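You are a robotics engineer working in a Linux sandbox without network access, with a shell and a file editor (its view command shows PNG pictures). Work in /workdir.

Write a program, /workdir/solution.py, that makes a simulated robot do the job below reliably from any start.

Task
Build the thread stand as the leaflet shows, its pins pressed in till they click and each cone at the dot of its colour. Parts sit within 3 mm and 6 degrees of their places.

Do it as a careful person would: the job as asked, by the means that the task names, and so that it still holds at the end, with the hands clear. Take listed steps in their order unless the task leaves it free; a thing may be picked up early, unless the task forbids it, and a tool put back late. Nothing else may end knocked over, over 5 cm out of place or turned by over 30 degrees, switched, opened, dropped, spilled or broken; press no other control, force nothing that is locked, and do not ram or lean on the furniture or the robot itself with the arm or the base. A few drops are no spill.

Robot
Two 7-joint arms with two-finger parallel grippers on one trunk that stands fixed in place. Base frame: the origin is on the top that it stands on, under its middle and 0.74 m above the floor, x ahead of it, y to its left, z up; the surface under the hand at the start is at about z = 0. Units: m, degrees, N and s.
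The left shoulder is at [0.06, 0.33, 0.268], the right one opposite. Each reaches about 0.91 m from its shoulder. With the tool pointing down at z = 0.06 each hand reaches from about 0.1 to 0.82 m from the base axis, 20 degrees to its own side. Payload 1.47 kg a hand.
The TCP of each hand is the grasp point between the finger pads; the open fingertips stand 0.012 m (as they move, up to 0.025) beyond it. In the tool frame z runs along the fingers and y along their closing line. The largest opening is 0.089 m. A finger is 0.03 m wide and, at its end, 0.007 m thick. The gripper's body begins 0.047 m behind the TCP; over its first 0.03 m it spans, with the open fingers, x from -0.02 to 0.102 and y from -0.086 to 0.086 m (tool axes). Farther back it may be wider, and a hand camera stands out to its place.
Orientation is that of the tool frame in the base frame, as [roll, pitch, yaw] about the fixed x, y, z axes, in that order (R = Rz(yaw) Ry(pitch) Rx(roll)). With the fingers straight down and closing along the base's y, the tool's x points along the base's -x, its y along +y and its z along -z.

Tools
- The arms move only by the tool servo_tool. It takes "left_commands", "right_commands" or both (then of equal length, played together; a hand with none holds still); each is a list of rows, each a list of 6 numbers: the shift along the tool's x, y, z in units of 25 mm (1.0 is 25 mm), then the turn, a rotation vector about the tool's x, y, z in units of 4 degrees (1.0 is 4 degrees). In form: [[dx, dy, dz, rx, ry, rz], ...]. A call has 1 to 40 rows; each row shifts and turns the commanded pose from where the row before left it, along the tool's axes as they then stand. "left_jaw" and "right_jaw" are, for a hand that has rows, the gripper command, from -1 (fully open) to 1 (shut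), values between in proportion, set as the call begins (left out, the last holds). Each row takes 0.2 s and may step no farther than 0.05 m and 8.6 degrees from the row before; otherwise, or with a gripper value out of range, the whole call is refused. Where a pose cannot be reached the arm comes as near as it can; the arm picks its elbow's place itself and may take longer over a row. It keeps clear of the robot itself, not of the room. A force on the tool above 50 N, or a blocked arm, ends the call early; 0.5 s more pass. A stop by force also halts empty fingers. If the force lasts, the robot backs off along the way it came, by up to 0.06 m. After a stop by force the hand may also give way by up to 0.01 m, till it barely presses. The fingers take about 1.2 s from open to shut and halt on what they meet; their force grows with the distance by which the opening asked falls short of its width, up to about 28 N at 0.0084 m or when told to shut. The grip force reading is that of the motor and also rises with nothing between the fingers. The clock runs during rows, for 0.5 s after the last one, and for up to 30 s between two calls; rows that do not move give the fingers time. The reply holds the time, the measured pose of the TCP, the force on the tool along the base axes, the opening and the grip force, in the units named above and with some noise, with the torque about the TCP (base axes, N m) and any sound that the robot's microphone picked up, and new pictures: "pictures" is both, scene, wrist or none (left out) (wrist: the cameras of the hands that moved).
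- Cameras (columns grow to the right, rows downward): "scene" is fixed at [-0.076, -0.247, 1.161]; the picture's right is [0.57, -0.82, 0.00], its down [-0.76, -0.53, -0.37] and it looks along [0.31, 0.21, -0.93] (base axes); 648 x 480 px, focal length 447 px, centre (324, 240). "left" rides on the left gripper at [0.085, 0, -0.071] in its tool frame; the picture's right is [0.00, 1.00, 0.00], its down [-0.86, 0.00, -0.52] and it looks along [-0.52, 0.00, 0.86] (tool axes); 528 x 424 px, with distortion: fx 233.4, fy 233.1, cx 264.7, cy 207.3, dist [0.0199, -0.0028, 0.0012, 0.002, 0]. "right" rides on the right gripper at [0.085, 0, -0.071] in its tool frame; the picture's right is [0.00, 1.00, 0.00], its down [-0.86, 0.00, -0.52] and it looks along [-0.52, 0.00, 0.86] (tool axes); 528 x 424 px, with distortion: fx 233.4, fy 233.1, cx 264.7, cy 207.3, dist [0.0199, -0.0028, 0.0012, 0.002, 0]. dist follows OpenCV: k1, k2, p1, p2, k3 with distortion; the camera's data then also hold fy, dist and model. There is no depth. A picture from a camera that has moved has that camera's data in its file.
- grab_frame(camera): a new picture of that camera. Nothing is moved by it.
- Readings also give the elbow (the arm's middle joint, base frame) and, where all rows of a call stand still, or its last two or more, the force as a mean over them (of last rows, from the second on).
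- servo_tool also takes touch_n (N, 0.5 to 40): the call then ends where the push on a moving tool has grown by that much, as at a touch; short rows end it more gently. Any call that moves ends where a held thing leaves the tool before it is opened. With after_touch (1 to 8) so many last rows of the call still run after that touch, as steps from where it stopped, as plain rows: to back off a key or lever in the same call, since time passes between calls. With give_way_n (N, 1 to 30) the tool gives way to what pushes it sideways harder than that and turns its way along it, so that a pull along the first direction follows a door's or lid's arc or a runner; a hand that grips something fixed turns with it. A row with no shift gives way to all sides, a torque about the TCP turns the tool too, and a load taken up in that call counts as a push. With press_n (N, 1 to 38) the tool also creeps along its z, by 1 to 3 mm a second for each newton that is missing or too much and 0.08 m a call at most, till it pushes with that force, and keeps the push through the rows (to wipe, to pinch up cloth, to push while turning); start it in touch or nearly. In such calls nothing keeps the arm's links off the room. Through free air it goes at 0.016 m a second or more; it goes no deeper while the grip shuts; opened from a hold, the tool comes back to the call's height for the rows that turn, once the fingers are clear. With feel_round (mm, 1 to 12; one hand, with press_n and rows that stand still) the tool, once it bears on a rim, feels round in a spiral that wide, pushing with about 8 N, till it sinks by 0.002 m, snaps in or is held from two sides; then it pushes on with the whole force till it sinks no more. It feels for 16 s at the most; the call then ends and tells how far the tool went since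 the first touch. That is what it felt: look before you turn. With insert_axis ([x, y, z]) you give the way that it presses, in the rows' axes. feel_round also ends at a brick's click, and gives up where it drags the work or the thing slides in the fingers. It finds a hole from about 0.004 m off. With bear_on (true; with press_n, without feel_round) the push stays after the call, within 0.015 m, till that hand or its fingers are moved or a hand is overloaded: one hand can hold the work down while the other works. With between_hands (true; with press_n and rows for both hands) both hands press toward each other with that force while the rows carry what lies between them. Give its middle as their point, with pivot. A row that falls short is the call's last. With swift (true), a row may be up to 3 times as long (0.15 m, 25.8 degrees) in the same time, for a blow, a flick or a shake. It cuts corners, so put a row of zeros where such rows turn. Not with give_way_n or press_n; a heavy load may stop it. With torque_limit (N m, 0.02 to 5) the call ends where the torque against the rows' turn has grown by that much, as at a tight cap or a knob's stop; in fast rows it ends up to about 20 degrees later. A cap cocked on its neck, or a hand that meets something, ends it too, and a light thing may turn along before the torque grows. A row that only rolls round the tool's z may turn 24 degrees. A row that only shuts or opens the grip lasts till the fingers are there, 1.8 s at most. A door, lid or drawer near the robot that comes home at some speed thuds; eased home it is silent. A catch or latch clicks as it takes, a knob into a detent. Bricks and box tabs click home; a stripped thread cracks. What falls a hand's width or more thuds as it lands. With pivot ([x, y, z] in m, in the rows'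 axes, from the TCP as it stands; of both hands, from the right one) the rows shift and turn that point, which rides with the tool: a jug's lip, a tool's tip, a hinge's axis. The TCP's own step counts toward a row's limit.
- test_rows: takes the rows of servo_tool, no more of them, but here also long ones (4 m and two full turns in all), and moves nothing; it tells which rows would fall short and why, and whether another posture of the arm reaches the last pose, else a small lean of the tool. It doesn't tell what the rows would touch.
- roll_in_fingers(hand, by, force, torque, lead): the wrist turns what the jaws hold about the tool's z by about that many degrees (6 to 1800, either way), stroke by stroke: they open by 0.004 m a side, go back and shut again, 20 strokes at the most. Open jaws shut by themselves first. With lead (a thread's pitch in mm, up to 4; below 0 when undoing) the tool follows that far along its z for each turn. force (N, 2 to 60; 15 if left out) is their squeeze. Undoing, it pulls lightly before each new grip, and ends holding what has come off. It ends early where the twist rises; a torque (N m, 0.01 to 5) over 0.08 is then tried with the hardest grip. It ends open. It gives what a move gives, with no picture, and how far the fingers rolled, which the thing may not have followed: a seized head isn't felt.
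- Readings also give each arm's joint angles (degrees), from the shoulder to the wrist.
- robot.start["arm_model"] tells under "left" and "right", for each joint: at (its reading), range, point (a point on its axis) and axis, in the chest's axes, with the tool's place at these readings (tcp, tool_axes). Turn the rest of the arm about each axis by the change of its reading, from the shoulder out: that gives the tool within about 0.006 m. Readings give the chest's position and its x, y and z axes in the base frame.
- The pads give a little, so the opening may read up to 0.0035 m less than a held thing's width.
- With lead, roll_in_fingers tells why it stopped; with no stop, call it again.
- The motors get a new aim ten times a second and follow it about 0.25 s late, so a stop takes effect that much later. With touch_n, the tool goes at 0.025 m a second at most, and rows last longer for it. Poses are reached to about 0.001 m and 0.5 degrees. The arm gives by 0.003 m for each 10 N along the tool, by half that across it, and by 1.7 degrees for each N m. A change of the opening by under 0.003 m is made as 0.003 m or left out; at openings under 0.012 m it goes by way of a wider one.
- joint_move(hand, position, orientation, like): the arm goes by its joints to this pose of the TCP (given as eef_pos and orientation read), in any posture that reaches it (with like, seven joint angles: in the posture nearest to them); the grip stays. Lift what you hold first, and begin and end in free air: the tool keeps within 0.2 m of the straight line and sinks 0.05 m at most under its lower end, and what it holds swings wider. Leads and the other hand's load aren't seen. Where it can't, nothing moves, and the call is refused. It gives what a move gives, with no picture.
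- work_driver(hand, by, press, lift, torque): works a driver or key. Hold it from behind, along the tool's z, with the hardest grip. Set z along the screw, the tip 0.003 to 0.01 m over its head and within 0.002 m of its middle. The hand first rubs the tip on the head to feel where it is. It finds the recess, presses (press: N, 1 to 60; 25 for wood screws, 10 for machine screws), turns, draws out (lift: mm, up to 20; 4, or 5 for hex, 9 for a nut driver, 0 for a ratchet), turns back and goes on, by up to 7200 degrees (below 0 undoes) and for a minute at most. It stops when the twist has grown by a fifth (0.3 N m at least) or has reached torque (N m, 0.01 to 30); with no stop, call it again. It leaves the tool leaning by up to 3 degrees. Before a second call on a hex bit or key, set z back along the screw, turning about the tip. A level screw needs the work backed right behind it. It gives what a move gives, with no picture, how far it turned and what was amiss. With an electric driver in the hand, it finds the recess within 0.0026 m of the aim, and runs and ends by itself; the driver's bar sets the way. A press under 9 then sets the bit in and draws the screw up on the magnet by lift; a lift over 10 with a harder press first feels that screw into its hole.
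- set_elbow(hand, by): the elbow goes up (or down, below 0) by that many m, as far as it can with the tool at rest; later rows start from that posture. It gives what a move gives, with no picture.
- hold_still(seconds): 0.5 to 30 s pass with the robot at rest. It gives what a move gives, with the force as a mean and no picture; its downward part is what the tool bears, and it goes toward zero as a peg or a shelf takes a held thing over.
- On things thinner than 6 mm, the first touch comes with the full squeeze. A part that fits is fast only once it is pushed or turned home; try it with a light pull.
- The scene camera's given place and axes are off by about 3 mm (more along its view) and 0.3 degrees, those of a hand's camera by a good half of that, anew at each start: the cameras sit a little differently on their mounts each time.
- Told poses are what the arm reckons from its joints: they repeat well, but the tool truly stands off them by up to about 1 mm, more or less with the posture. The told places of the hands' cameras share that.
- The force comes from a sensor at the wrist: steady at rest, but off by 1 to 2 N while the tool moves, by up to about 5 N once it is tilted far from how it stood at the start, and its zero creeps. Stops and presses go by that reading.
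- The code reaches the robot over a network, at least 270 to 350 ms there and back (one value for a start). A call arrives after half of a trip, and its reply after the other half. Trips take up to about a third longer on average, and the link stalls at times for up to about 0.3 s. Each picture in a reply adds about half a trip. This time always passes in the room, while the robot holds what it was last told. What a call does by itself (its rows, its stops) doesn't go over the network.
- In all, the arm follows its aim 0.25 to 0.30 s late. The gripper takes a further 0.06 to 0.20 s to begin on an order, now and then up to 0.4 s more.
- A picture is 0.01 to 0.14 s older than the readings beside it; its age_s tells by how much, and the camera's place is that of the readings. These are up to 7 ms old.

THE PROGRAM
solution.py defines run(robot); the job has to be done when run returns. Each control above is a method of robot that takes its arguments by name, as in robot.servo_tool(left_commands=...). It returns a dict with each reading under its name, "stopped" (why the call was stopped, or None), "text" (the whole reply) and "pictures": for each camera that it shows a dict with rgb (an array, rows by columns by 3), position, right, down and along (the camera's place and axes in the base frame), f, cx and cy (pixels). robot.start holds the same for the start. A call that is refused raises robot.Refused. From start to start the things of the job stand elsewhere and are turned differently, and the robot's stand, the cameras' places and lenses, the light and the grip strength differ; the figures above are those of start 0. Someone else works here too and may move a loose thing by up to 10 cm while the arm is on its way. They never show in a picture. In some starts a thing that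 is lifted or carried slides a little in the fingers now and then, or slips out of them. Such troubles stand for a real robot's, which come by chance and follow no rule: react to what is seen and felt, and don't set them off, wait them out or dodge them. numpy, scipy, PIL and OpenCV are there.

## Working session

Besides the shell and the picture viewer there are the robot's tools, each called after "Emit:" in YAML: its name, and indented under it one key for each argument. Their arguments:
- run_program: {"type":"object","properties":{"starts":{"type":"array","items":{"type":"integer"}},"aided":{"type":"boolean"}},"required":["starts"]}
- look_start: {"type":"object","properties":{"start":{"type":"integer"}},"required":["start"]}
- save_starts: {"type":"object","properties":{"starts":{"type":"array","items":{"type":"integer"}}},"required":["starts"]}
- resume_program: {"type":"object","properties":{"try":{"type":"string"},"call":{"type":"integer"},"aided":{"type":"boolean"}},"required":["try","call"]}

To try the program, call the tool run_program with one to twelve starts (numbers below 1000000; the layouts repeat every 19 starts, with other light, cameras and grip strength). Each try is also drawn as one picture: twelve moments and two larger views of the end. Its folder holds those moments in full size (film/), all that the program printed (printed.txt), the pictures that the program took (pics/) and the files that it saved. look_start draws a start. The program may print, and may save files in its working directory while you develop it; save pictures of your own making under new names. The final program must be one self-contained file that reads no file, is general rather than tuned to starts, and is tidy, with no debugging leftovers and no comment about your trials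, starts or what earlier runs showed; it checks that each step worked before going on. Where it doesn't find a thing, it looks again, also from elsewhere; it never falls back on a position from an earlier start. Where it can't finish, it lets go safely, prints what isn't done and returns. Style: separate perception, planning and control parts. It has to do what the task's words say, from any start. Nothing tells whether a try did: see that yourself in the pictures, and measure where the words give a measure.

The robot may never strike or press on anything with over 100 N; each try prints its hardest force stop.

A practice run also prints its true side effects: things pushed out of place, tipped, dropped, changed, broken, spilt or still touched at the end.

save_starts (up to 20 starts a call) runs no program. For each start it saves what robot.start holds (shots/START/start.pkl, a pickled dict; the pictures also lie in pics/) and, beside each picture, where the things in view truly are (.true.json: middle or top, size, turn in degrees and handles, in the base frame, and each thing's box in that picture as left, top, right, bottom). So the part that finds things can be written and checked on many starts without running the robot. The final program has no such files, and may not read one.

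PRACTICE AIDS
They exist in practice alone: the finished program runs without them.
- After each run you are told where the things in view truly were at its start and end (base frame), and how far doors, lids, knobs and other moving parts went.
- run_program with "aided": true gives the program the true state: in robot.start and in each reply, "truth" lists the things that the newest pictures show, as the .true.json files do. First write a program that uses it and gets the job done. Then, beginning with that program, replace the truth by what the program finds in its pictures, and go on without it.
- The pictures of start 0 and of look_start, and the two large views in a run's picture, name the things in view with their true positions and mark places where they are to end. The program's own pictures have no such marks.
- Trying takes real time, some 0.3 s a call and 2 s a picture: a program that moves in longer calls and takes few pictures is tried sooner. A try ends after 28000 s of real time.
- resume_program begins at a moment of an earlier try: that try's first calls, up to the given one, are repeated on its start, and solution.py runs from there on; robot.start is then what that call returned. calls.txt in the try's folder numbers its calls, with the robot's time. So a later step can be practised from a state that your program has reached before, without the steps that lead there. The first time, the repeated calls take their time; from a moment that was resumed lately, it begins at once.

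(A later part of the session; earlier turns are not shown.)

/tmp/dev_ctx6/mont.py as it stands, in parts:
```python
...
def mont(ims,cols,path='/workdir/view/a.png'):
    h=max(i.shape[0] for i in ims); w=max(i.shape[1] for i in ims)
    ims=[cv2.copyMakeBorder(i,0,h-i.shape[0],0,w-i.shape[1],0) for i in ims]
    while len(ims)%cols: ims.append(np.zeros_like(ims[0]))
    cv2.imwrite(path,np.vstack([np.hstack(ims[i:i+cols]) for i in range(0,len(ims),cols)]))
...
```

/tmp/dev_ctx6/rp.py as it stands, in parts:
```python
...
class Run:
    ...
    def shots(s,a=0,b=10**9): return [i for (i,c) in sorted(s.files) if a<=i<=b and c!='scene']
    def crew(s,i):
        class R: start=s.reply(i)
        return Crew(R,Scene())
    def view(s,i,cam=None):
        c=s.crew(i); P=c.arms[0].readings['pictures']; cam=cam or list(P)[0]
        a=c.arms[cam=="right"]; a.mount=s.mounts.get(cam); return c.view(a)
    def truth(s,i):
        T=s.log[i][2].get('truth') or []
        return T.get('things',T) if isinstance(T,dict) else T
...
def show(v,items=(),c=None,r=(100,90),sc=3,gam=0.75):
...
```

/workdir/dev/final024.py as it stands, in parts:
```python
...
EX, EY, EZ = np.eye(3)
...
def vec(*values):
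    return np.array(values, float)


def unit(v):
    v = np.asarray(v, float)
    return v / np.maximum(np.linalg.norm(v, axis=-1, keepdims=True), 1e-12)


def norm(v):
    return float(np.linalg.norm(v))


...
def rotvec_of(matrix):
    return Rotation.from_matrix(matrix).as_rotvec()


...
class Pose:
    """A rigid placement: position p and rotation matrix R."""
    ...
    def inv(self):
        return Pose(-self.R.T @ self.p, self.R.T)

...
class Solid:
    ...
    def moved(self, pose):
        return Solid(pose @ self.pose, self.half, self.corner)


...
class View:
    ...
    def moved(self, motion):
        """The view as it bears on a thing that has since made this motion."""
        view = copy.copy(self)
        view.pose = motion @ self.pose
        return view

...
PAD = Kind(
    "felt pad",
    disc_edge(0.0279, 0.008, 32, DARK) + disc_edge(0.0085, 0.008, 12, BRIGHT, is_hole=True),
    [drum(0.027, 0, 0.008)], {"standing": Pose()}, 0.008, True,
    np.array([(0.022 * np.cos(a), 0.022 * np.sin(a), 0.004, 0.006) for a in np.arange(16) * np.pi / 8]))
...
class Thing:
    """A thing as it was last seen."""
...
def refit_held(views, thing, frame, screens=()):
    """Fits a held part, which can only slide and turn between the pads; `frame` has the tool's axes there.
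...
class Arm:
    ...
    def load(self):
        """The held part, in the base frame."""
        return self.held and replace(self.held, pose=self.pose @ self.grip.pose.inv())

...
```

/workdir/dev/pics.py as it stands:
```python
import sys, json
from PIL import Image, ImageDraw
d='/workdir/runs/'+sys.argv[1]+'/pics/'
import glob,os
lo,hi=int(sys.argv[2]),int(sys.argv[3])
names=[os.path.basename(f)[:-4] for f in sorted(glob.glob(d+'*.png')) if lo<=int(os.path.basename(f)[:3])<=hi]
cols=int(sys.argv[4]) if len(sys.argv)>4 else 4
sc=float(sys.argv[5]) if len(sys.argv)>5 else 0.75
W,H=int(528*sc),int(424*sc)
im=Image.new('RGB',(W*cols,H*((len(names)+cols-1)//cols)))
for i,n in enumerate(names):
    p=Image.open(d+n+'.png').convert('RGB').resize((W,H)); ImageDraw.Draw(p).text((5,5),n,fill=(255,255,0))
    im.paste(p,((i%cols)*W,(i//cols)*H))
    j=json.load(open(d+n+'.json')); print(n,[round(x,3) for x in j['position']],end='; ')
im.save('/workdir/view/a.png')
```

```bash
cd /workdir/dev; cat p3a_view.py | sed -n 1,323p
```

```text
# =====================================================================================
# Perception: pictures, outlines and their fit
# =====================================================================================


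class View:
    """One picture with the camera that took it; `spheres` is the robot, which hides a part of it."""

    def __init__(self, picture, spheres, mount=None, tint=1.0):
        axes = np.column_stack([picture["right"], picture["down"], picture["along"]])
        u, _, vt = np.linalg.svd(axes)
        self.told = Pose(picture["position"], u @ vt)
        self.pose = self.told @ (mount or Pose())
        self.tint = tint
        self.focal = vec(picture["f"], picture.get("fy", picture["f"]))
        self.centre = vec(picture["cx"], picture["cy"])
        self.dist = np.array(picture.get("dist", np.zeros(5)), float)
        self.rgb = cv2.GaussianBlur(np.asarray(picture["rgb"], np.float32), (0, 0), 0.6)
        self.height, self.width = self.rgb.shape[:2]
        self.hidden_beyond = self._depth_of(spheres)
        self.clear = cv2.erode(np.isinf(self.hidden_beyond).astype(np.uint8), np.ones((5, 5)), borderValue=0)

    def _depth_of(self, spheres):
        depths = (spheres[:, :3] - self.pose.p) @ self.pose.axis
        order = [k for k in np.argsort(-depths) if depths[k] > 1.5 * spheres[k, 3]]
        centres, radii = spheres[order, None, :3], spheres[order, 3]
        sight = unit(centres - self.pose.p)
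        side = unit(np.cross(sight, self.pose.R[:, 1]))
        turn = np.linspace(0, 2 * np.pi, 12, endpoint=False)[:, None]
        rims = centres + (radii[:, None, None] + 0.002) * (np.cos(turn) * side + np.sin(turn) * np.cross(sight, side))
        image = np.full((self.height, self.width), np.inf, np.float32)
        for outline, depth in zip(self.project(rims), depths[order] - radii):
            if outline.min() > -900:
                cv2.fillConvexPoly(image, outline.round().astype(np.int32), float(depth))
        return image

    def moved(self, motion):
        """The view as it bears on a thing that has since made this motion."""
        view = copy.copy(self)
        view.pose = motion @ self.pose
        return view

    def project(self, points, pose=None):
        pose = pose or self.pose
        local = (np.asarray(points) - pose.p) @ pose.R
        depth = np.maximum(local[..., 2], 1e-4)
        x, y = local[..., 0] / depth, local[..., 1] / depth
        k1, k2, p1, p2, k3 = self.dist
        r2 = np.minimum(x * x + y * y, 4.0)
        gain = 1 + r2 * (k1 + r2 * (k2 + r2 * k3))
        uv = np.stack([x * gain + 2 * p1 * x * y + p2 * (r2 + 2 * x * x),
                       y * gain + 2 * p2 * x * y + p1 * (r2 + 2 * y * y)], -1) * self.focal + self.centre
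        return np.where((r2 < 4.0)[..., None], uv, -1000.0)

    def shows(self, points, uv=None, border=3):
        """Which points lie in the picture and are not hidden by the own hand."""
        uv = self.project(points) if uv is None else uv
        inside = ((uv > border) & (uv < vec(self.width, self.height) - 1 - border)).all(-1)
        column = np.clip(uv[..., 0], 0, self.width - 1).astype(np.intp)
        row = np.clip(uv[..., 1], 0, self.height - 1).astype(np.intp)
        return inside & ((points - self.pose.p) @ self.pose.axis < self.hidden_beyond[row, column])

    def colours(self, uv):
        grid = np.asarray(uv, np.float32).reshape(-1, uv.shape[-2], 2)
        out = cv2.remap(self.rgb, grid[..., 0], grid[..., 1], cv2.INTER_CUBIC, borderMode=cv2.BORDER_REPLICATE)
        return out.reshape(uv.shape[:-1] + (3,))


ANY = vec(0, 0, 0)
BRIGHT = vec(1, 1, 1) / np.sqrt(3)
DARK = -BRIGHT
WARM = vec(1, 0, -1) / np.sqrt(2)


@dataclass
class Outline:
    """Sample points on the edges of a part, in the part's frame.

    A point with a `radius` lies on the axis of a round body and stands for one of its two flanks.
    Other points are seen when one of their two `faces` is; `tone` is how the inner side differs."""
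    point: np.ndarray
    along: np.ndarray
    outward: np.ndarray
    faces: np.ndarray
    radius: np.ndarray
    taper: np.ndarray
    tone: np.ndarray

    def _columns(self):
        return [self.point, self.along, self.outward, self.faces, self.radius, self.taper, self.tone]

    def __add__(self, other):
        return Outline(*[np.concatenate(pair) for pair in zip(self._columns(), other._columns())])

    def __getitem__(self, chosen):
        return Outline(*[column[chosen] for column in self._columns()])

    def __len__(self):
        return len(self.point)

    def moved(self, pose):
        turned = [column @ pose.R.T for column in (self.along, self.outward, self.faces)]
        return Outline(pose @ self.point, *turned, self.radius, self.taper, self.tone)

    def seen_from(self, eye):
        """(points, tangents, outward directions, visibility) for eyes [..., 3] in the part's frame."""
        sight = np.asarray(eye)[..., None, :] - self.point
        towards = unit(sight)
        facing = np.maximum((towards * self.faces[:, 0]).sum(-1), (towards * self.faces[:, 1]).sum(-1)) > 0.08
        is_flank = self.radius != 0
        if not is_flank.any():
            return [np.broadcast_to(a, sight.shape) for a in (self.point, self.along, self.outward)] + [facing]
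        height = (sight * self.along).sum(-1)
        radial = sight - height[..., None] * self.along
        cosine = (np.abs(self.radius) - self.taper * height) / np.maximum(np.linalg.norm(radial, axis=-1), 1e-9)
        sine = np.sign(self.radius) * np.sqrt(np.maximum(1 - cosine ** 2, 0))
        radial = unit(radial)
        normal = cosine[..., None] * radial + sine[..., None] * np.cross(self.along, radial)
        return (self.point + np.abs(self.radius)[:, None] * normal, self.along - self.taper[:, None] * normal,
                np.where(is_flank[:, None], normal, self.outward), np.where(is_flank, np.abs(cosine) < 0.85, facing))


def _outline(point, along, outward, face_a, face_b, tone, radius=0.0, taper=0.0):
    point, along, outward, face_a, face_b, tone = np.broadcast_arrays(point, along, outward, face_a, face_b, tone)
    count = len(point)
    return Outline(point, along, outward, np.stack([face_a, face_b], 1), np.zeros(count) + radius,
                   np.zeros(count) + taper, tone)


def ring(radius, z, count, tone=ANY, face=1, wall=None, at=(0, 0)):
    """A circle on a face that looks up (1) or down (-1); with `wall`, also seen with a wall of that taper."""
    turn = (np.arange(count) + 0.5) * 2 * np.pi / count
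    out = np.column_stack([np.cos(turn), np.sin(turn), np.zeros(count)])
    side = face * EZ if wall is None else unit(out + wall * EZ)
    return _outline(vec(*at, z) + radius * out, np.cross(EZ, out), out, face * EZ, side, tone)


def disc_edge(radius, thickness, count, tone, is_hole=False):
    """Where a flat disc, or the hole through it, stands against what lies behind."""
    top, bottom = ring(radius, thickness, count, tone), ring(radius, 0, count, tone)
    wall = (-1 if is_hole else 1) * top.outward[:, None].repeat(2, 1)
    top.faces, bottom.faces = unit(0.1 * EZ - wall), wall
    return top + bottom


def flanks(low, high, count, tone=ANY):
    """Both flanks of a round body about z, from (radius, z) low to (radius, z) high."""
    share = np.tile((np.arange(count) + 0.5) / count, 2)
    radius = (low[0] + share * (high[0] - low[0])) * np.repeat([1, -1], count)
    points = np.outer(low[1] + share * (high[1] - low[1]), EZ)
    return _outline(points, EZ, EX, EZ, EZ, tone, radius, (low[0] - high[0]) / (high[1] - low[1]))


def crease(a, b, count, face_a, face_b, tone=ANY, outward=None):
    share = ((np.arange(count) + 0.5) / count)[:, None]
    a, b = vec(*a), vec(*b)
    outward = face_a + face_b if outward is None else outward
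    return _outline(a + share * (b - a), unit(b - a), outward, face_a, face_b, tone)


def box_edges(low, high, counts, tone=ANY):
    """The twelve edges of a box, with counts[k] points on those along axis k."""
    corners, parts = np.array([low, high], float), []
    for k in range(3):
        i, j = (k + 1) % 3, (k + 2) % 3
        for si, sj in itertools.product((0, 1), repeat=2):
            ends = corners.copy()
            ends[:, i], ends[:, j] = corners[si, i], corners[sj, j]
            if counts[k]:
                parts.append(crease(*ends, counts[k], (2 * si - 1) * np.eye(3)[i], (2 * sj - 1) * np.eye(3)[j], tone))
    return sum(parts[1:], parts[0])


def hidden_by(solids, eye, points, slack=0.002):
    """Which points have one of the solids between them and the eye."""
    hidden = np.zeros(len(points), bool)
    sight = eye - points
    length = np.linalg.norm(sight, axis=1)
    sight = sight / length[:, None]
    for solid in solids:
        gone = np.clip(((solid.pose.p - points) * sight).sum(1) - norm(solid.half), 0.004, length)
        active = np.flatnonzero(np.linalg.norm(np.cross(solid.pose.p - points, sight), axis=1) < norm(solid.half))
        for _ in range(14):
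            if not len(active):
                break
            distance = solid.distance(points[active] + gone[active, None] * sight[active])
            hidden[active[distance < slack]] = True
            gone[active] += distance
            active = active[(distance >= slack) & (gone[active] < length[active])]
    return hidden


def behind_spheres(spheres, eye, points):
    """Which points have one of the spheres between them and the eye."""
    sight, centres = (eye - points)[:, None], spheres[:, :3] - points[:, None]
    share = np.clip((centres * sight).sum(-1) / (sight ** 2).sum(-1), 0, 1)
    return (np.linalg.norm(centres - share[..., None] * sight, axis=-1) < spheres[:, 3]).any(1)


@dataclass
class Matches:
    """Outline points of a part and where their edges were found in one view."""
    view: View
    points: np.ndarray
    normals: np.ndarray
    found: np.ndarray
    weights: np.ndarray

    def misses(self, pose, camera=None):
        return ((self.view.project(pose @ self.points, camera) - self.found) * self.normals).sum(1)


def match_edges(view, outline, pose, reach, screens=()):
    """Looks across each visible outline point, up to `reach` pixels, for the picture's edge."""
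    eye = pose.inv() @ view.pose.p
    points, along, outward, visible = outline.seen_from(eye)
    world = pose @ points
    is_end_on = np.abs((unit(along) * unit(eye - points)).sum(1)) > 0.98
    visible = visible & view.shows(world) & ~is_end_on
    if screens and visible.any():
        visible[visible] = ~hidden_by(screens, view.pose.p, world[visible])
    if not visible.any():
        return None
    points, along, outward, tone = points[visible], along[visible], outward[visible], outline.tone[visible]
    uv = view.project(world[visible])
    tangent = unit(view.project(pose @ (points + 5e-4 * along)) - uv)
    normal = tangent[:, ::-1] * vec(1, -1)
    normal *= np.where(((view.project(pose @ (points + 5e-4 * outward)) - uv) * normal).sum(1) < 0, -1, 1)[:, None]
    steps = np.arange(-np.ceil(reach) - 1.5, np.ceil(reach) + 1.6, 0.5)
    line = uv[:, None] + steps[:, None] * normal[:, None]
    colour = np.mean([view.colours(line + shift * tangent[:, None]) for shift in (-1.0, 0.0, 1.0)], 0)
    fall = (colour[:, :-2] - colour[:, 2:]) / (colour.mean((1, 2))[:, None, None] + 25)
    steps = steps[1:-1]
    strength = np.where(tone.any(1)[:, None], (fall * tone[:, None]).sum(-1), np.linalg.norm(fall, axis=-1))
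    before, here, after = strength[:, :-2], strength[:, 1:-1], strength[:, 2:]
    rank = np.where((here >= before) & (here > after), here * np.exp(-(steps[1:-1] / reach) ** 2), 0)
    rows, best = np.arange(len(uv)), rank.argmax(1)
    a, b, c = before[rows, best], here[rows, best], after[rows, best]
    offset = steps[1:-1][best] + 0.25 * np.clip((a - c) / np.minimum(a - 2 * b + c, -1e-9), -1, 1)
    weights = np.where(rank[rows, best] > 0, np.clip((b - 0.012) / 0.05, 0, 1), 0)
    return Matches(view, points, normal, uv + offset[:, None] * normal, weights)


@dataclass
class Fit:
    """A fitted pose, how many outline points were in view, and the share of them that found its edge."""
    pose: Pose
    seen: int = 0
    support: float = 0.0


def nudged(pose, change, frame=None):
    """A pose shifted by change[:3] and turned by change[3:], about the origin and axes of `frame`."""
    frame = frame or Pose(pose.p)
    return frame @ Pose(change[:3], rot_of(change[3:])) @ frame.inv() @ pose


def solve_robustly(misses, weights, change, play, tolerance):
    """Gauss-Newton steps on misses(change) in pixels, with `play` as the prior spread of each term."""
    free = np.flatnonzero(play > 0)
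    for _ in range(3):
        miss = misses(change)
        slope = np.column_stack([(misses(change + 1e-5 * np.eye(len(change))[k]) - miss) / 1e-5 for k in free])
        trust = weights / (1 + (miss / tolerance) ** 2) ** 2 / 0.5 ** 2
        normal = slope.T @ (slope * trust[:, None]) + np.diag(play[free] ** -2.0)
        change = change.copy()
        change[free] -= np.linalg.solve(normal, slope.T @ (trust * miss) + change[free] / play[free] ** 2)
    return change


def agreement(misses, weights):
    return float(np.mean(weights * np.exp(-0.5 * (misses / 0.8) ** 2)))


def fit_outline(views, outline, pose, play, frame, reaches, screens=()):
    """Fits a part's pose to the views; `play` is its prior spread in shift and turn (see nudged)."""
    change = np.zeros(6)
    for reach in reaches:
        current = nudged(pose, change, frame)
        sets = [m for m in (match_edges(view, outline, current, reach, screens) for view in views) if m]
        if not sets:
            return Fit(pose)
        weights = np.concatenate([m.weights for m in sets])

        def misses(c):
            moved = nudged(pose, c, frame)
            return np.concatenate([m.misses(moved) for m in sets])

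        change = solve_robustly(misses, weights, change, play, 0.6 * reach)
    return Fit(nudged(pose, change, frame), len(weights), agreement(misses(change), weights))


def support_of(views, outline, pose, screens=()):
    """How many points of an outline the views show, and the share of them that lie on an edge."""
    sets = [m for m in (match_edges(view, outline, pose, 1.5, screens) for view in views) if m]
    if not sets:
        return Fit(pose)
    weights = np.concatenate([m.weights for m in sets])
    return Fit(pose, len(weights), agreement(np.concatenate([m.misses(pose) for m in sets]), weights))


def fit_mount(views, outline, pose):
    """How a hand's camera sits off its told place, from several views of one resting part.

    Returns the camera's offset and the part's fit."""
    play = vec(0.01, 0.01, 0.001, 0, 0, 0.03, 0.002, 0.002, 0.003, 0.003, 0.003, 0.003)
    change = np.zeros(12)
    for reach in (7, 5, 3, 2, 1.5):
        for view in views:
            view.pose = view.told @ nudged(Pose(), change[6:])
        sets = [m for m in (match_edges(view, outline, nudged(pose, change[:6]), reach) for view in views) if m]
        if not sets:
            return Pose(), Fit(pose)
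        weights = np.concatenate([m.weights for m in sets])

        def misses(c):
            moved, mount = nudged(pose, c[:6]), nudged(Pose(), c[6:])
            return np.concatenate([m.misses(moved, m.view.told @ mount) for m in sets])

        change = solve_robustly(misses, weights, change, play, 0.6 * reach)
    return nudged(Pose(), change[6:]), Fit(nudged(pose, change[:6]), len(weights), agreement(misses(change), weights))
```

```bash
cd /workdir; grep -h "refit_held felt.*TRUE" runs/*/trace.txt | sed 's/.*felt pad //' | tail -40; grep -n "PAD\b" dev/p3b_parts.py; sed -n '/^PAD/,/^HOLDER/p' dev/p3b_parts.py; cat dev/rp.py | head -70
```

```text
d[-4.8 -0.2  5.4] r[ 0.  -4.1  0. ] foot[ 4.8 -1.4 -5.5] s0.69/97 TRUE[-4.2  1.4  5.5] t0
d[-5.7 -0.7  5.9] r[ 0.2 -3.9  0. ] foot[-5.4  2.7 -5.9] s0.65/101 TRUE[ 4.6 -2.8  5.3] t0
d[-0.7  0.4 -0.1] r[-1.4  0.   0. ] foot[-0.9 -0.3  0.1] s0.47/180 TRUE[ 0.4  0.  -0.7] t0
d[-5.8 -0.4  6. ] r[-0.2 -4.4 -0. ] foot[-4.4  4.2 -6. ] s0.71/100 TRUE[ 4.8 -4.4  5.5] t0
d[-4.9 -0.2  4.5] r[ 0.1 -3.5  0. ] foot[-4.9  1.7 -4.4] s0.51/96 TRUE[ 3.7 -1.3  3.6] t1
d[-5.   0.5  6.3] r[ 0.1 -4.3  0. ] foot[-4.5  2.7 -6.3] s0.71/102 TRUE[ 5.  -3.2  5.4] t0
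d[-4.4  0.5  5.9] r[ 0.2 -4.3  0. ] foot[-4.   2.4 -5.9] s0.70/102 TRUE[ 4.2 -3.3  5.3] t0
d[-0.1  0.1  0.6] r[ 1.  -0.4  0. ] foot[ 0.1  0.1 -0.6] s0.53/167 TRUE[ 0.5 -0.2  0.5] t0
d[-4.9  0.   6.2] r[ 0.2 -4.6  0. ] foot[-5.2  0.7 -6.2] s0.74/99 TRUE[ 4.9 -0.3  5.9] t0
d[-4.7  0.2  7. ] r[ 0.1 -5.7  0. ] foot[-5.1  0.4 -7. ] s0.64/99 TRUE[ 4.5 -0.3  6.9] t1
d[-6.1 -0.5  6.2] r[ 0.  -4.8  0. ] foot[ 4.3  4.8 -6.1] s0.62/98 TRUE[-3.9 -3.5  5.8] t1
d[-4.2 -0.1  5.3] r[-0.  -4.3 -0. ] foot[-4.5  0.7 -5.3] s0.51/99 TRUE[3.5 0.3 4.2] t2
d[-4.4  0.5  5.4] r[ 0.  -4.1  0. ] foot[-3.9  2.6 -5.4] s0.71/101 TRUE[ 2.9 -2.5  5.3] t0
d[-2.7  0.7  6. ] r[-0.2 -4.8 -0. ] foot[-2.8  1.4 -5.9] s0.69/100 TRUE[ 3.5 -1.6  6.2] t1
d[-4.7  0.6  5.9] r[ 0.2 -4.5  0. ] foot[-4.3  2.7 -5.9] s0.65/99 TRUE[ 3.5 -2.   5.3] t0
d[-4.6 -0.3  5.6] r[ 0.3 -4.3  0. ] foot[ 1.1  4.7 -5.6] s0.71/99 TRUE[-1.  -3.5  4.5] t0
d[-0.2  0.4  0.5] r[-1.  -0.1 -0. ] foot[ 0.  -0.5 -0.5] s0.40/179 TRUE[-0.7 -0.3  0.8] t0
d[-1.1 -0.3 -0.8] r[ 1.   1.3 -0. ] foot[ 0.8 -0.7  0.8] s0.45/162 TRUE[-0.4  0.4 -1. ] t1
d[-4.1  0.   4.5] r[-0.  -2.6 -0. ] foot[ 4.2  0.  -4.5] s0.62/99 TRUE[-3.7 -0.4  4.3] t0
d[-4.8  0.   5.1] r[ 0.1 -3.2  0. ] foot[ 4.7 -1.7 -5.1] s0.56/99 TRUE[-5.1  2.1  4.9] t0
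d[-5.1  0.4  5.8] r[ 0.1 -3.7  0. ] foot[-5.3  1.  -5.7] s0.68/97 TRUE[ 4.7 -1.2  5.8] t1
d[-4.5  1.1  4.3] r[-0.  -2.9 -0. ] foot[ 1.   4.8 -4.3] s0.61/99 TRUE[-0.9 -4.7  4.6] t1
d[-4.3  1.8  5.4] r[ 0.1 -4.2  0. ] foot[ 3.3  3.6 -5.4] s0.67/99 TRUE[-3.8 -3.9  5.3] t1
d[-4.5  1.8  6.9] r[-0.1 -4.9 -0. ] foot[ 5.1  0.5 -6.9] s0.59/99 TRUE[-5.4 -0.6  6.3] t1
d[-6.  -0.9  6.4] r[ 0.3 -3.8  0. ] foot[-5.4 -3.3 -6.4] s0.64/99 TRUE[4.7 2.4 4.7] t0
d[-6.2 -1.   5.6] r[-0.2 -3.9 -0. ] foot[-5.6 -3.4 -5.6] s0.73/102 TRUE[3.7 2.4 4.4] t1
d[-6.  -1.2  5.6] r[ 0.2 -4.   0. ] foot[-6.3 -1.  -5.6] s0.74/100 TRUE[5.1 0.3 3.9] t1
d[-4.4 -0.9  7.4] r[-0.3 -4.3 -0. ] foot[-3.1 -3.7 -7.4] s0.72/98 TRUE[3.7 3.9 4.6] t1
d[-4.4  0.4  5.7] r[-0. -5. -0.] foot[ 1.7  4.4 -5.7] s0.67/99 TRUE[-0.7 -4.1  5.1] t2
d[-6.5  0.3  6.3] r[ 0.2 -3.8  0. ] foot[ 0.5  6.7 -6.3] s0.70/99 TRUE[ 0.2 -4.7  5.4] t0
d[-4.6  0.4  6.7] r[-0.1 -4.6 -0. ] foot[ 4.2 -2.6 -6.7] s0.59/99 TRUE[-3.7  2.8  5.9] t1
d[-4.8  0.6  6.2] r[-0.4 -4.9 -0. ] foot[ 5.1 -1.  -6.2] s0.70/102 TRUE[-3.5  0.9  6.6] t1
d[-4.5  1.1  7.1] r[-0.  -4.6 -0. ] foot[-3.5  3.6 -7. ] s0.67/101 TRUE[ 3.9 -3.3  7.1] t0
d[-5.3  1.2  6.6] r[-0.2 -4.3 -0. ] foot[-5.2  2.5 -6.6] s0.58/102 TRUE[ 5.4 -2.7  6.6] t1
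d[-4.9  0.9  6. ] r[-0.  -4.5  0. ] foot[-1.9  4.9 -6. ] s0.57/101 TRUE[ 1.3 -4.1  5.1] t1
d[-1.   0.5  0.9] r[ 0.4 -0.2  0. ] foot[ 1.1  0.1 -0.9] s0.46/164 TRUE[-0.2 -0.8 -0. ] t1
d[-0.3  0.6  0.4] r[ 0.5 -0.2 -0. ] foot[-0.2 -0.7 -0.4] s0.42/191 TRUE[-0.1  0.3  0.6] t0
d[ 0.2 -0.1 -0.3] r[-0.1  1.2  0. ] foot[0.3 0.1 0.3] s0.40/128 TRUE[-1.5 -0.1 -0.7] t0
d[-0.5  0.9  0.7] r[-0.2 -0.8 -0. ] foot[-0.4 -1.  -0.7] s0.41/157 TRUE[-1.1  1.6  0.6] t1
d[-5.2  1.1  6.9] r[ 0.1 -4.7  0. ] foot[-0.7 -5.6 -6.9] s0.59/102 TRUE[0.  4.8 6.5] t1
60:PAD = Kind(
128:NEEDED = {PIN: 4, PAD: 4, HOLDER: 4, CONE: 4, MAST: 1, GUIDE: 1}
PAD = Kind(
    "felt pad",
    disc_edge(0.0279, 0.008, 32, DARK) + disc_edge(0.0085, 0.008, 12, BRIGHT, is_hole=True),
    [drum(0.027, 0, 0.008)], {"standing": Pose()}, 0.008, True,
    np.array([(0.022 * np.cos(a), 0.022 * np.sin(a), 0.004, 0.006) for a in np.arange(16) * np.pi / 8]))

HOLDER = Kind(
"""offline helpers: from rp import *"""
import sys,pickle,time,json,glob,os,re; sys.path.insert(0,'/workdir/dev')
import final
from final import *
from mont import mont,lab
np.set_printoptions(suppress=True,linewidth=170,precision=2)
class Run:
    class Refused(Exception): pass
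    def __init__(s,name):
        s.dir=glob.glob(f'/workdir/runs/{name}*')[0] if not os.path.isdir(f'/workdir/runs/{name}') else f'/workdir/runs/{name}'
        s.log=pickle.load(open(s.dir+'/log.pkl','rb')); s.i=0; s.stop=10**9
        files=sorted(glob.glob(s.dir+'/pics/*.png'),key=lambda f:int(os.path.basename(f).split('_')[0])); s.files={}
        for cam in ('left','right','scene'):
            F=[f for f in files if f.endswith(cam+'.png')]
            N=[i for i,(n,k,r) in enumerate(s.log) if isinstance(r,dict) and cam in r['pictures']]
            s.files.update({(i,cam):f for i,f in zip(N,F)})
        s.start=s.reply(0); s.text=open(s.dir+('/trace.txt' if os.path.exists(s.dir+'/trace.txt') else '/printed.txt')).read()
        s.mounts={}
        for n,p,r in re.findall(r'#(\d+) fit_mount \d views \[([^\]]*)\] \[([^\]]*)\]',s.text):
            s.mounts[list(s.log[int(n)][2]['pictures'])[0]]=Pose(np.array(p.split(),float)/1e3,rot_of(np.array(r.split(),float)/1e3))
    def reply(s,i):
        r=dict(s.log[i][2]); r['pictures']={c:dict(p,rgb=cv2.imread(s.files[i,c])[...,::-1]) for c,p in r['pictures'].items()}; return r
    def shots(s,a=0,b=10**9): return [i for (i,c) in sorted(s.files) if a<=i<=b and c!='scene']
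    def crew(s,i):
        class R: start=s.reply(i)
        return Crew(R,Scene())
    def view(s,i,cam=None):
        c=s.crew(i); P=c.arms[0].readings['pictures']; cam=cam or list(P)[0]
        a=c.arms[cam=="right"]; a.mount=s.mounts.get(cam); return c.view(a)
    def truth(s,i):
        T=s.log[i][2].get('truth') or []
        return T.get('things',T) if isinstance(T,dict) else T
    def _next(s,n,k):
        s.i+=1
        if s.i>s.stop or s.i>=len(s.log): raise StopIteration
        assert s.log[s.i][0]==n,(s.i,n,s.log[s.i][0])
        if isinstance(s.log[s.i][2],str): raise s.Refused(s.log[s.i][2])
        return s.reply(s.i)
    def servo_tool(s,**k): return s._next('servo_tool',k)
    def joint_move(s,**k): return s._next('joint_move',k)
    def builder(s,stop):
        """replay up to call `stop`; returns the Builder"""
        s.i=0; s.stop=stop; B=[]; init=Builder.__init__
        def i2(b,r): init(b,r); B.append(b)
        Builder.__init__=i2
        import io,contextlib
        try:
            with contextlib.redirect_stdout(io.StringIO()): run(s)
        except StopIteration: pass
        except RuntimeError: pass
        Builder.__init__=init
        return B[0]
def show(v,items=(),c=None,r=(100,90),sc=3,gam=0.75):
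    c=v.project(items[0][1].p if c is None else c) if (items or c is not None) else vec(264,212)
    c=np.clip(c,r,np.array([v.width,v.height])-r).astype(int); o=c-r
    im=cv2.resize(v.rgb[o[1]:o[1]+2*r[1],o[0]:o[0]+2*r[0],::-1],None,fx=sc,fy=sc,interpolation=cv2.INTER_CUBIC)
    im=np.ascontiguousarray((255*(np.clip(im,0,255)/255)**gam).astype(np.uint8))
    for ol,pose,col in items:
        P,_,_,vis=ol.seen_from(pose.inv()@v.pose.p); W=pose@P; vis=vis&v.shows(W)
        for uv in v.project(W[vis]): cv2.circle(im,tuple((((uv-o+0.5)*sc-0.5)*8).round().astype(int).tolist()),8,col,-1,cv2.LINE_AA,3)
    return im
def full(R,i,sc=1): 
    p=list(R.reply(i)['pictures'].values())[0]['rgb'][...,::-1]
    return lab(cv2.resize(p,None,fx=sc,fy=sc,interpolation=cv2.INTER_AREA),i)
```

```bash
cd /workdir; grep -n "refit_held felt.*TRUE" runs/020_start10[0-4]/trace.txt | cut -c1-150 | head -12; dev/py <<'E'
from rp import *
R=Run('020_start100')
n=[int(x) for x in re.findall(r'#(\d+) refit_held felt',R.text)]
print(n)
ims=[]
for i in n[:3]:
    j=R.shots(i-3,i)[-1]
    v=R.view(j)
    T=[t for t in R.truth(j) if t['name'].endswith('felt pad')]
    T=max(T,key=lambda t:t['centre'][2]); print(T)
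    pose=Pose(np.array(T['centre'])-0.004*EZ)
    ims.append(show(v,[(PAD.outline,pose,(0,0,255))],r=(70,65),sc=4,gam=0.45))
mont(ims,3)
E
```

```text
runs/020_start100/trace.txt:166:   . #219 refit_held felt pad d[-4.9 -0.2  4.5] r[ 0.1 -3.5  0. ] foot[-4.9  1.7 -4.4] s0.51/96 TRUE[ 3.7 -1.3  3.6] t
runs/020_start100/trace.txt:183:   . #238 refit_held felt pad d[-5.   0.5  6.3] r[ 0.1 -4.3  0. ] foot[-4.5  2.7 -6.3] s0.71/102 TRUE[ 5.  -3.2  5.4] 
runs/020_start100/trace.txt:200:   . #257 refit_held felt pad d[-4.4  0.5  5.9] r[ 0.2 -4.3  0. ] foot[-4.   2.4 -5.9] s0.70/102 TRUE[ 4.2 -3.3  5.3] 
runs/020_start100/trace.txt:230:   . #299 refit_held felt pad d[-0.1  0.1  0.6] r[ 1.  -0.4  0. ] foot[ 0.1  0.1 -0.6] s0.53/167 TRUE[ 0.5 -0.2  0.5] 
runs/020_start102/trace.txt:138:   . #182 refit_held felt pad d[-4.9  0.   6.2] r[ 0.2 -4.6  0. ] foot[-5.2  0.7 -6.2] s0.74/99 TRUE[ 4.9 -0.3  5.9] t
runs/020_start102/trace.txt:155:   . #211 refit_held felt pad d[-4.7  0.2  7. ] r[ 0.1 -5.7  0. ] foot[-5.1  0.4 -7. ] s0.64/99 TRUE[ 4.5 -0.3  6.9] t
runs/020_start102/trace.txt:172:   . #233 refit_held felt pad d[-6.1 -0.5  6.2] r[ 0.  -4.8  0. ] foot[ 4.3  4.8 -6.1] s0.62/98 TRUE[-3.9 -3.5  5.8] t
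runs/020_start102/trace.txt:189:   . #258 refit_held felt pad d[-4.2 -0.1  5.3] r[-0.  -4.3 -0. ] foot[-4.5  0.7 -5.3] s0.51/99 TRUE[3.5 0.3 4.2] t2
runs/020_start104/trace.txt:142:   . #205 refit_held felt pad d[-4.4  0.5  5.4] r[ 0.  -4.1  0. ] foot[-3.9  2.6 -5.4] s0.71/101 TRUE[ 2.9 -2.5  5.3] 
runs/020_start104/trace.txt:159:   . #234 refit_held felt pad d[-2.7  0.7  6. ] r[-0.2 -4.8 -0. ] foot[-2.8  1.4 -5.9] s0.69/100 TRUE[ 3.5 -1.6  6.2] 
runs/020_start104/trace.txt:176:   . #253 refit_held felt pad d[-4.7  0.6  5.9] r[ 0.2 -4.5  0. ] foot[-4.3  2.7 -5.9] s0.65/99 TRUE[ 3.5 -2.   5.3] t
runs/020_start104/trace.txt:193:   . #277 refit_held felt pad d[-4.6 -0.3  5.6] r[ 0.3 -4.3  0. ] foot[ 1.1  4.7 -5.6] s0.71/99 TRUE[-1.  -3.5  4.5] t
[219, 238, 257, 299]
{'name': 'felt pad', 'centre': [0.138, -0.066, 0.131], 'size': [0.054, 0.054, 0.008], 'yaw': 64.0, 'tilt': 1, 'foot_top_z': [0.126, 0.136]}
{'name': 'felt pad', 'centre': [0.217, -0.048, 0.131], 'size': [0.054, 0.054, 0.008], 'yaw': -157.0, 'tilt': 0, 'foot_top_z': [0.127, 0.135]}
{'name': 'felt pad', 'centre': [0.323, -0.023, 0.131], 'size': [0.054, 0.054, 0.008], 'yaw': -156.0, 'tilt': 0, 'foot_top_z': [0.126, 0.135]}
```

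View /workdir/view/a.png

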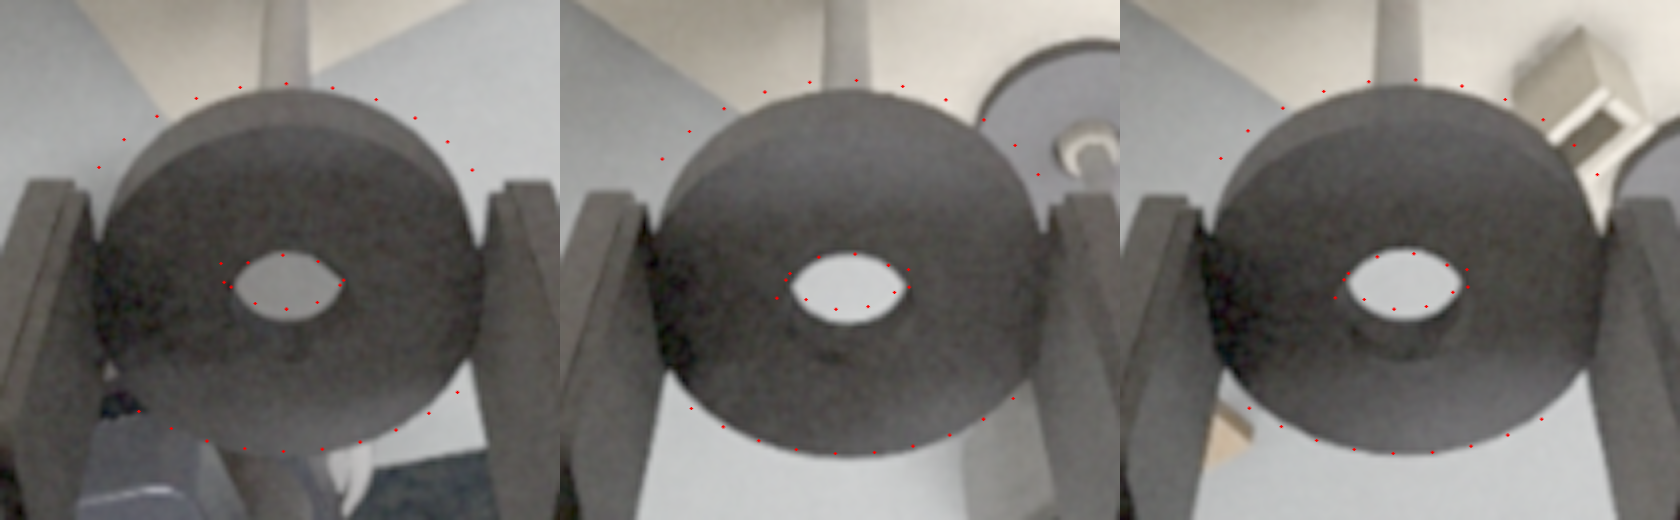

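```bash
cd /workdir; cat > dev/evpad.py <<'E'
from rp import *
cases=[]
for name in sorted(glob.glob('/workdir/runs/020_*'))+sorted(glob.glob('/workdir/runs/017_*')):
    try: R=Run(os.path.basename(name))
    except Exception as e: continue
    for i in [int(x) for x in re.findall(r'#(\d+) refit_held felt.*TRUE',R.text)]:
        js=R.shots(i-7,i)
        last=js[-1]; cam=[c for (k,c) in R.files if k==last][0]
        c=R.crew(last); 
        hand=max(c.arms,key=lambda a:(0.04<a.opening<0.053)*1.0).hand
        js=[j for j in js if (j,hand) in R.files][-3:]
        poses=[R.crew(j).arms[hand=='right'].pose for j in js]
        views=[R.view(j,hand).moved(poses[-1]@p.inv()) for j,p in zip(js,poses)]
        T=[t for t in R.truth(js[-1]) if t['name'].endswith('felt pad')]
        if not T: continue
        T=max(T,key=lambda t:t['centre'][2])
        if T['tilt']>2: continue
        for v in views: v.hidden_beyond=v.hidden_beyond
        cases.append((views,np.array(T['centre']),poses[-1],R.crew(js[-1]).arms[hand=='right'].opening))
pickle.dump(cases[:45],open('/workdir/dev/padcases.pkl','wb')); print(len(cases),[round(c[3],4) for c in cases])
E
cd dev; ./py < evpad.py; ./py <<'E'
from rp import *
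cases=pickle.load(open('/workdir/dev/padcases.pkl','rb'))
def squeezed(ol,sx,sy,hx,hy):
    s=np.where((np.linalg.norm(ol.point[:,:2],axis=1)>0.015)[:,None],vec(sx,sy,1),vec(hx,hy,1))
    return replace(ol,point=ol.point*s,along=unit(ol.along*s))
for sx,sy,hx,hy in [(1,1,1,1),(1,.9,1,.9),(1,.88,1,.88),(1.02,.9,1.02,.9),(1.03,.9,1.03,.9),(1.03,.88,1.03,.88),(1.02,.92,1.02,.92),(1,.92,1,.92),(1,.9,1,1),(1.04,.9,1.04,.9)]:
    ol=squeezed(PAD.outline,sx,sy,hx,hy); out=[]
    for views,c,tool,w in cases[:30]:
        y=unit(tool.R[:,1]*vec(1,1,0)); pose=Pose(c-0.004*EZ,np.column_stack([np.cross(y,EZ),y,EZ]))
        K=copy.copy(PAD); object.__setattr__(K,'outline',ol)
        fr=Pose(c,tool.R)
        r=refit_held(views,Thing(K,pose),fr)
        d=fr.inv()@r.pose@pose.inv()@fr
        out.append([*d.p*1e3,np.degrees(rotvec_of(d.R))[1],r.support])
    out=np.array(out); print((sx,sy,hx,hy),out.mean(0),out.std(0))
E
```

```text
68 [0.0492, 0.0492, 0.0492, 0.0492, 0.0488, 0.0491, 0.0491, 0.0491, 0.0491, 0.0489, 0.0496, 0.0491, 0.0496, 0.0492, 0.0492, 0.0488, 0.0497, 0.0499, 0.0487, 0.0492, 0.0495, 0.0495, 0.0495, 0.0495, 0.0497, 0.0497, 0.0497, 0.0497, 0.0495, 0.0495, 0.0493, 0.0493, 0.0491, 0.0491, 0.0489, 0.0491, 0.0497, 0.0491, 0.0491, 0.0492, 0.0497, 0.0492, 0.0497, 0.0493, 0.0493, 0.0491, 0.0497, 0.0491, 0.0497, 0.0492, 0.0485, 0.0488, 0.0492, 0.0488, 0.0473, 0.0493, 0.0488, 0.0493, 0.0491, 0.0496, 0.0491, 0.0499, 0.0495, 0.0495, 0.0499, 0.0496, 0.0492, 0.0492]
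(1, 1, 1, 1) [-4.54  0.25  5.28 -4.25  0.63] [0.73 0.82 0.77 0.53 0.07]
(1, 0.9, 1, 0.9) [-0.72  0.36  0.88 -1.32  0.76] [1.21 0.93 1.35 1.19 0.04]
(1, 0.88, 1, 0.88) [ 0.71  0.36 -0.93  0.31  0.74] [1.27 0.94 1.39 1.26 0.04]
(1.02, 0.9, 1.02, 0.9) [-1.01  0.35  0.91  0.1   0.75] [1.27 0.93 1.42 1.25 0.04]
(1.03, 0.9, 1.03, 0.9) [-1.11  0.35  0.89  0.83  0.75] [1.28 0.93 1.42 1.21 0.04]
(1.03, 0.88, 1.03, 0.88) [ 0.38  0.36 -0.97  2.41  0.74] [1.23 0.95 1.34 1.09 0.04]
(1.02, 0.92, 1.02, 0.92) [-2.41  0.35  2.66 -1.42  0.78] [1.19 0.92 1.33 1.11 0.04]
(1, 0.92, 1, 0.92) [-2.    0.35  2.43 -2.63  0.79] [1.1  0.92 1.18 0.91 0.04]
(1, 0.9, 1, 1) [-0.55  0.35  0.6  -0.92  0.76] [1.18 0.93 1.3  1.1  0.04]
(1.04, 0.9, 1.04, 0.9) [-1.21  0.36  0.86  1.53  0.75] [1.27 0.93 1.4  1.15 0.04]
```

```bash
cd /workdir/dev; ./py <<'E'
from rp import *
cases=pickle.load(open('/workdir/dev/padcases.pkl','rb'))
def squeezed(ol,sy):
    s=vec(1,sy,1)
    return replace(ol,point=ol.point*s,along=unit(ol.along*s))
for f in (lambda w:0.89,lambda w:w/0.0555):
    out=[]
    for views,c,tool,w in cases:
        ol=squeezed(PAD.outline,f(w))
        y=unit(tool.R[:,1]*vec(1,1,0)); pose=Pose(c-0.004*EZ,np.column_stack([np.cross(y,EZ),y,EZ]))
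        K=copy.copy(PAD); object.__setattr__(K,'outline',ol)
        fr=Pose(c,tool.R)
        r=refit_held(views,Thing(K,pose),fr)
        d=fr.inv()@r.pose@pose.inv()@fr
        out.append([*d.p*1e3,np.degrees(rotvec_of(d.R))[1],r.support,w*1e3,*(tool.inv()@c)*1e3])
    out=np.array(out); print(out.mean(0),out.std(0))
print(out)
E
```

```text
[-0.03  0.35  0.21 -0.67  0.74 49.31 -0.32 -0.01 20.22] [1.18 0.9  1.32 1.23 0.05 0.29 0.85 0.43 0.73]
[ 0.09  0.35  0.05 -0.53  0.74 49.31 -0.32 -0.01 20.22] [1.23 0.9  1.37 1.28 0.05 0.29 0.85 0.43 0.73]
[[-1.53  0.33  0.79 -2.07  0.71 49.2  -1.58 -0.06 19.7 ]
 [ 0.09  0.51 -1.75  1.41  0.77 49.2   0.61  0.06 19.7 ]
 [ 0.37 -0.18 -1.68  1.22  0.7  49.2   1.23  0.68 20.1 ]
 [ 0.72  0.41 -0.53 -0.72  0.8  49.2   0.05 -0.26 21.1 ]
 [ 2.03  0.35 -2.27  1.83  0.72 48.8   0.39 -0.31 20.  ]
 [ 0.55  0.29  1.27 -1.76  0.77 49.1  -0.41 -0.05 19.6 ]
 [-0.86 -0.9   0.93 -1.9   0.74 49.1  -1.07  0.45 20.2 ]
 [ 0.17  0.74  0.16 -2.44  0.69 49.1  -1.2  -0.87 20.71]
 [ 2.01 -0.11 -1.71  1.24  0.75 49.1  -0.19  0.58 19.8 ]
 [ 2.17  0.98 -1.04  0.82  0.75 48.9   1.05 -0.29 19.7 ]
 [ 0.46  0.53  0.25 -1.32  0.82 49.6  -0.54  0.02 19.9 ]
 [ 2.02 -0.25 -2.21  0.95  0.74 49.1  -1.27  0.06 20.9 ]
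 [-0.51  1.4   2.09 -1.26  0.78 49.6  -0.78 -0.42 20.  ]
 [-1.69  0.11  0.64 -1.12  0.76 49.2  -0.32 -0.02 20.3 ]
 [-0.81  0.16  0.87 -0.53  0.77 49.2  -0.87 -0.39 20.8 ]
 [-2.39 -0.11  1.32 -1.09  0.77 48.8   1.2   0.19 20.2 ]
 [-0.69 -0.09  0.98 -0.87  0.77 49.7  -0.02  0.38 19.7 ]
 [-2.1   1.45  1.56 -1.45  0.81 49.9   0.12 -0.01 19.  ]
 [ 0.5   1.9  -1.47  0.83  0.78 48.7   0.76 -0.03 19.4 ]
 [-0.93  2.08  1.55 -2.14  0.79 49.2   0.58 -0.11 21.2 ]
 [-1.12 -1.28  0.09 -1.07  0.74 49.5  -1.11  0.24 21.  ]
 [ 1.3  -0.62 -2.35  1.37  0.71 49.5  -1.64 -0.45 20.3 ]
 [ 0.54 -1.54 -2.62  0.98  0.72 49.5  -0.83  0.23 21.8 ]
 [ 0.35 -1.35 -2.1   0.31  0.71 49.5   0.83  0.41 22.6 ]
 [ 1.15  1.45 -0.88 -0.24  0.67 49.7  -0.15 -0.8  19.8 ]
 [ 0.19  0.84 -0.13  0.42  0.73 49.7  -2.16 -0.46 20.7 ]
 [-1.13  0.08  2.11 -2.75  0.8  49.7   0.16  0.42 21.5 ]
 [ 2.35  0.44 -0.44  0.76  0.69 49.7  -1.33  0.38 19.4 ]
 [ 0.17  1.71  1.27 -0.42  0.75 49.5   0.18 -0.55 19.6 ]
 [-0.68  1.41  0.78 -0.59  0.68 49.5   0.79 -0.06 19.8 ]
 [-0.43  0.58  0.94 -2.32  0.72 49.3  -0.89  0.46 20.1 ]
 [ 1.09  0.03 -1.2   0.15  0.72 49.3  -1.07 -0.51 21.  ]
 [-0.57  0.02  1.36 -0.62  0.7  49.1   0.86  0.41 19.7 ]
 [-0.18  0.66  1.11 -1.57  0.76 49.1  -0.63 -0.28 20.5 ]
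 [ 1.43  0.08 -0.16 -0.12  0.59 48.9  -1.21  0.1  19.7 ]
 [-0.38  1.3   1.58 -1.27  0.73 49.1  -0.26 -0.35 20.6 ]
 [-1.87 -1.08  1.31 -1.9   0.78 49.7  -0.32  0.77 20.3 ]
 [-1.15 -1.02  0.73 -1.05  0.78 49.1   0.49  0.41 20.7 ]
 [ 2.03 -0.31 -1.34  0.99  0.68 49.1  -0.76  0.43 19.8 ]
 [ 0.5   1.61  0.08  0.45  0.76 49.2   0.42 -0.94 20.5 ]
 [-1.24 -0.8   2.15 -1.12  0.76 49.7  -1.21  0.75 19.7 ]
 [ 1.48  1.65 -1.3   1.52  0.7  49.2  -1.3  -0.77 21.  ]
 [-1.05  0.64  1.31 -2.96  0.64 49.7   0.71  0.03 19.2 ]
 [ 1.47  0.99 -0.66 -1.07  0.67 49.3  -0.94  0.17 19.2 ]
 [ 0.19  0.51  1.   -1.4   0.73 49.3  -0.6   0.09 19.5 ]]
```

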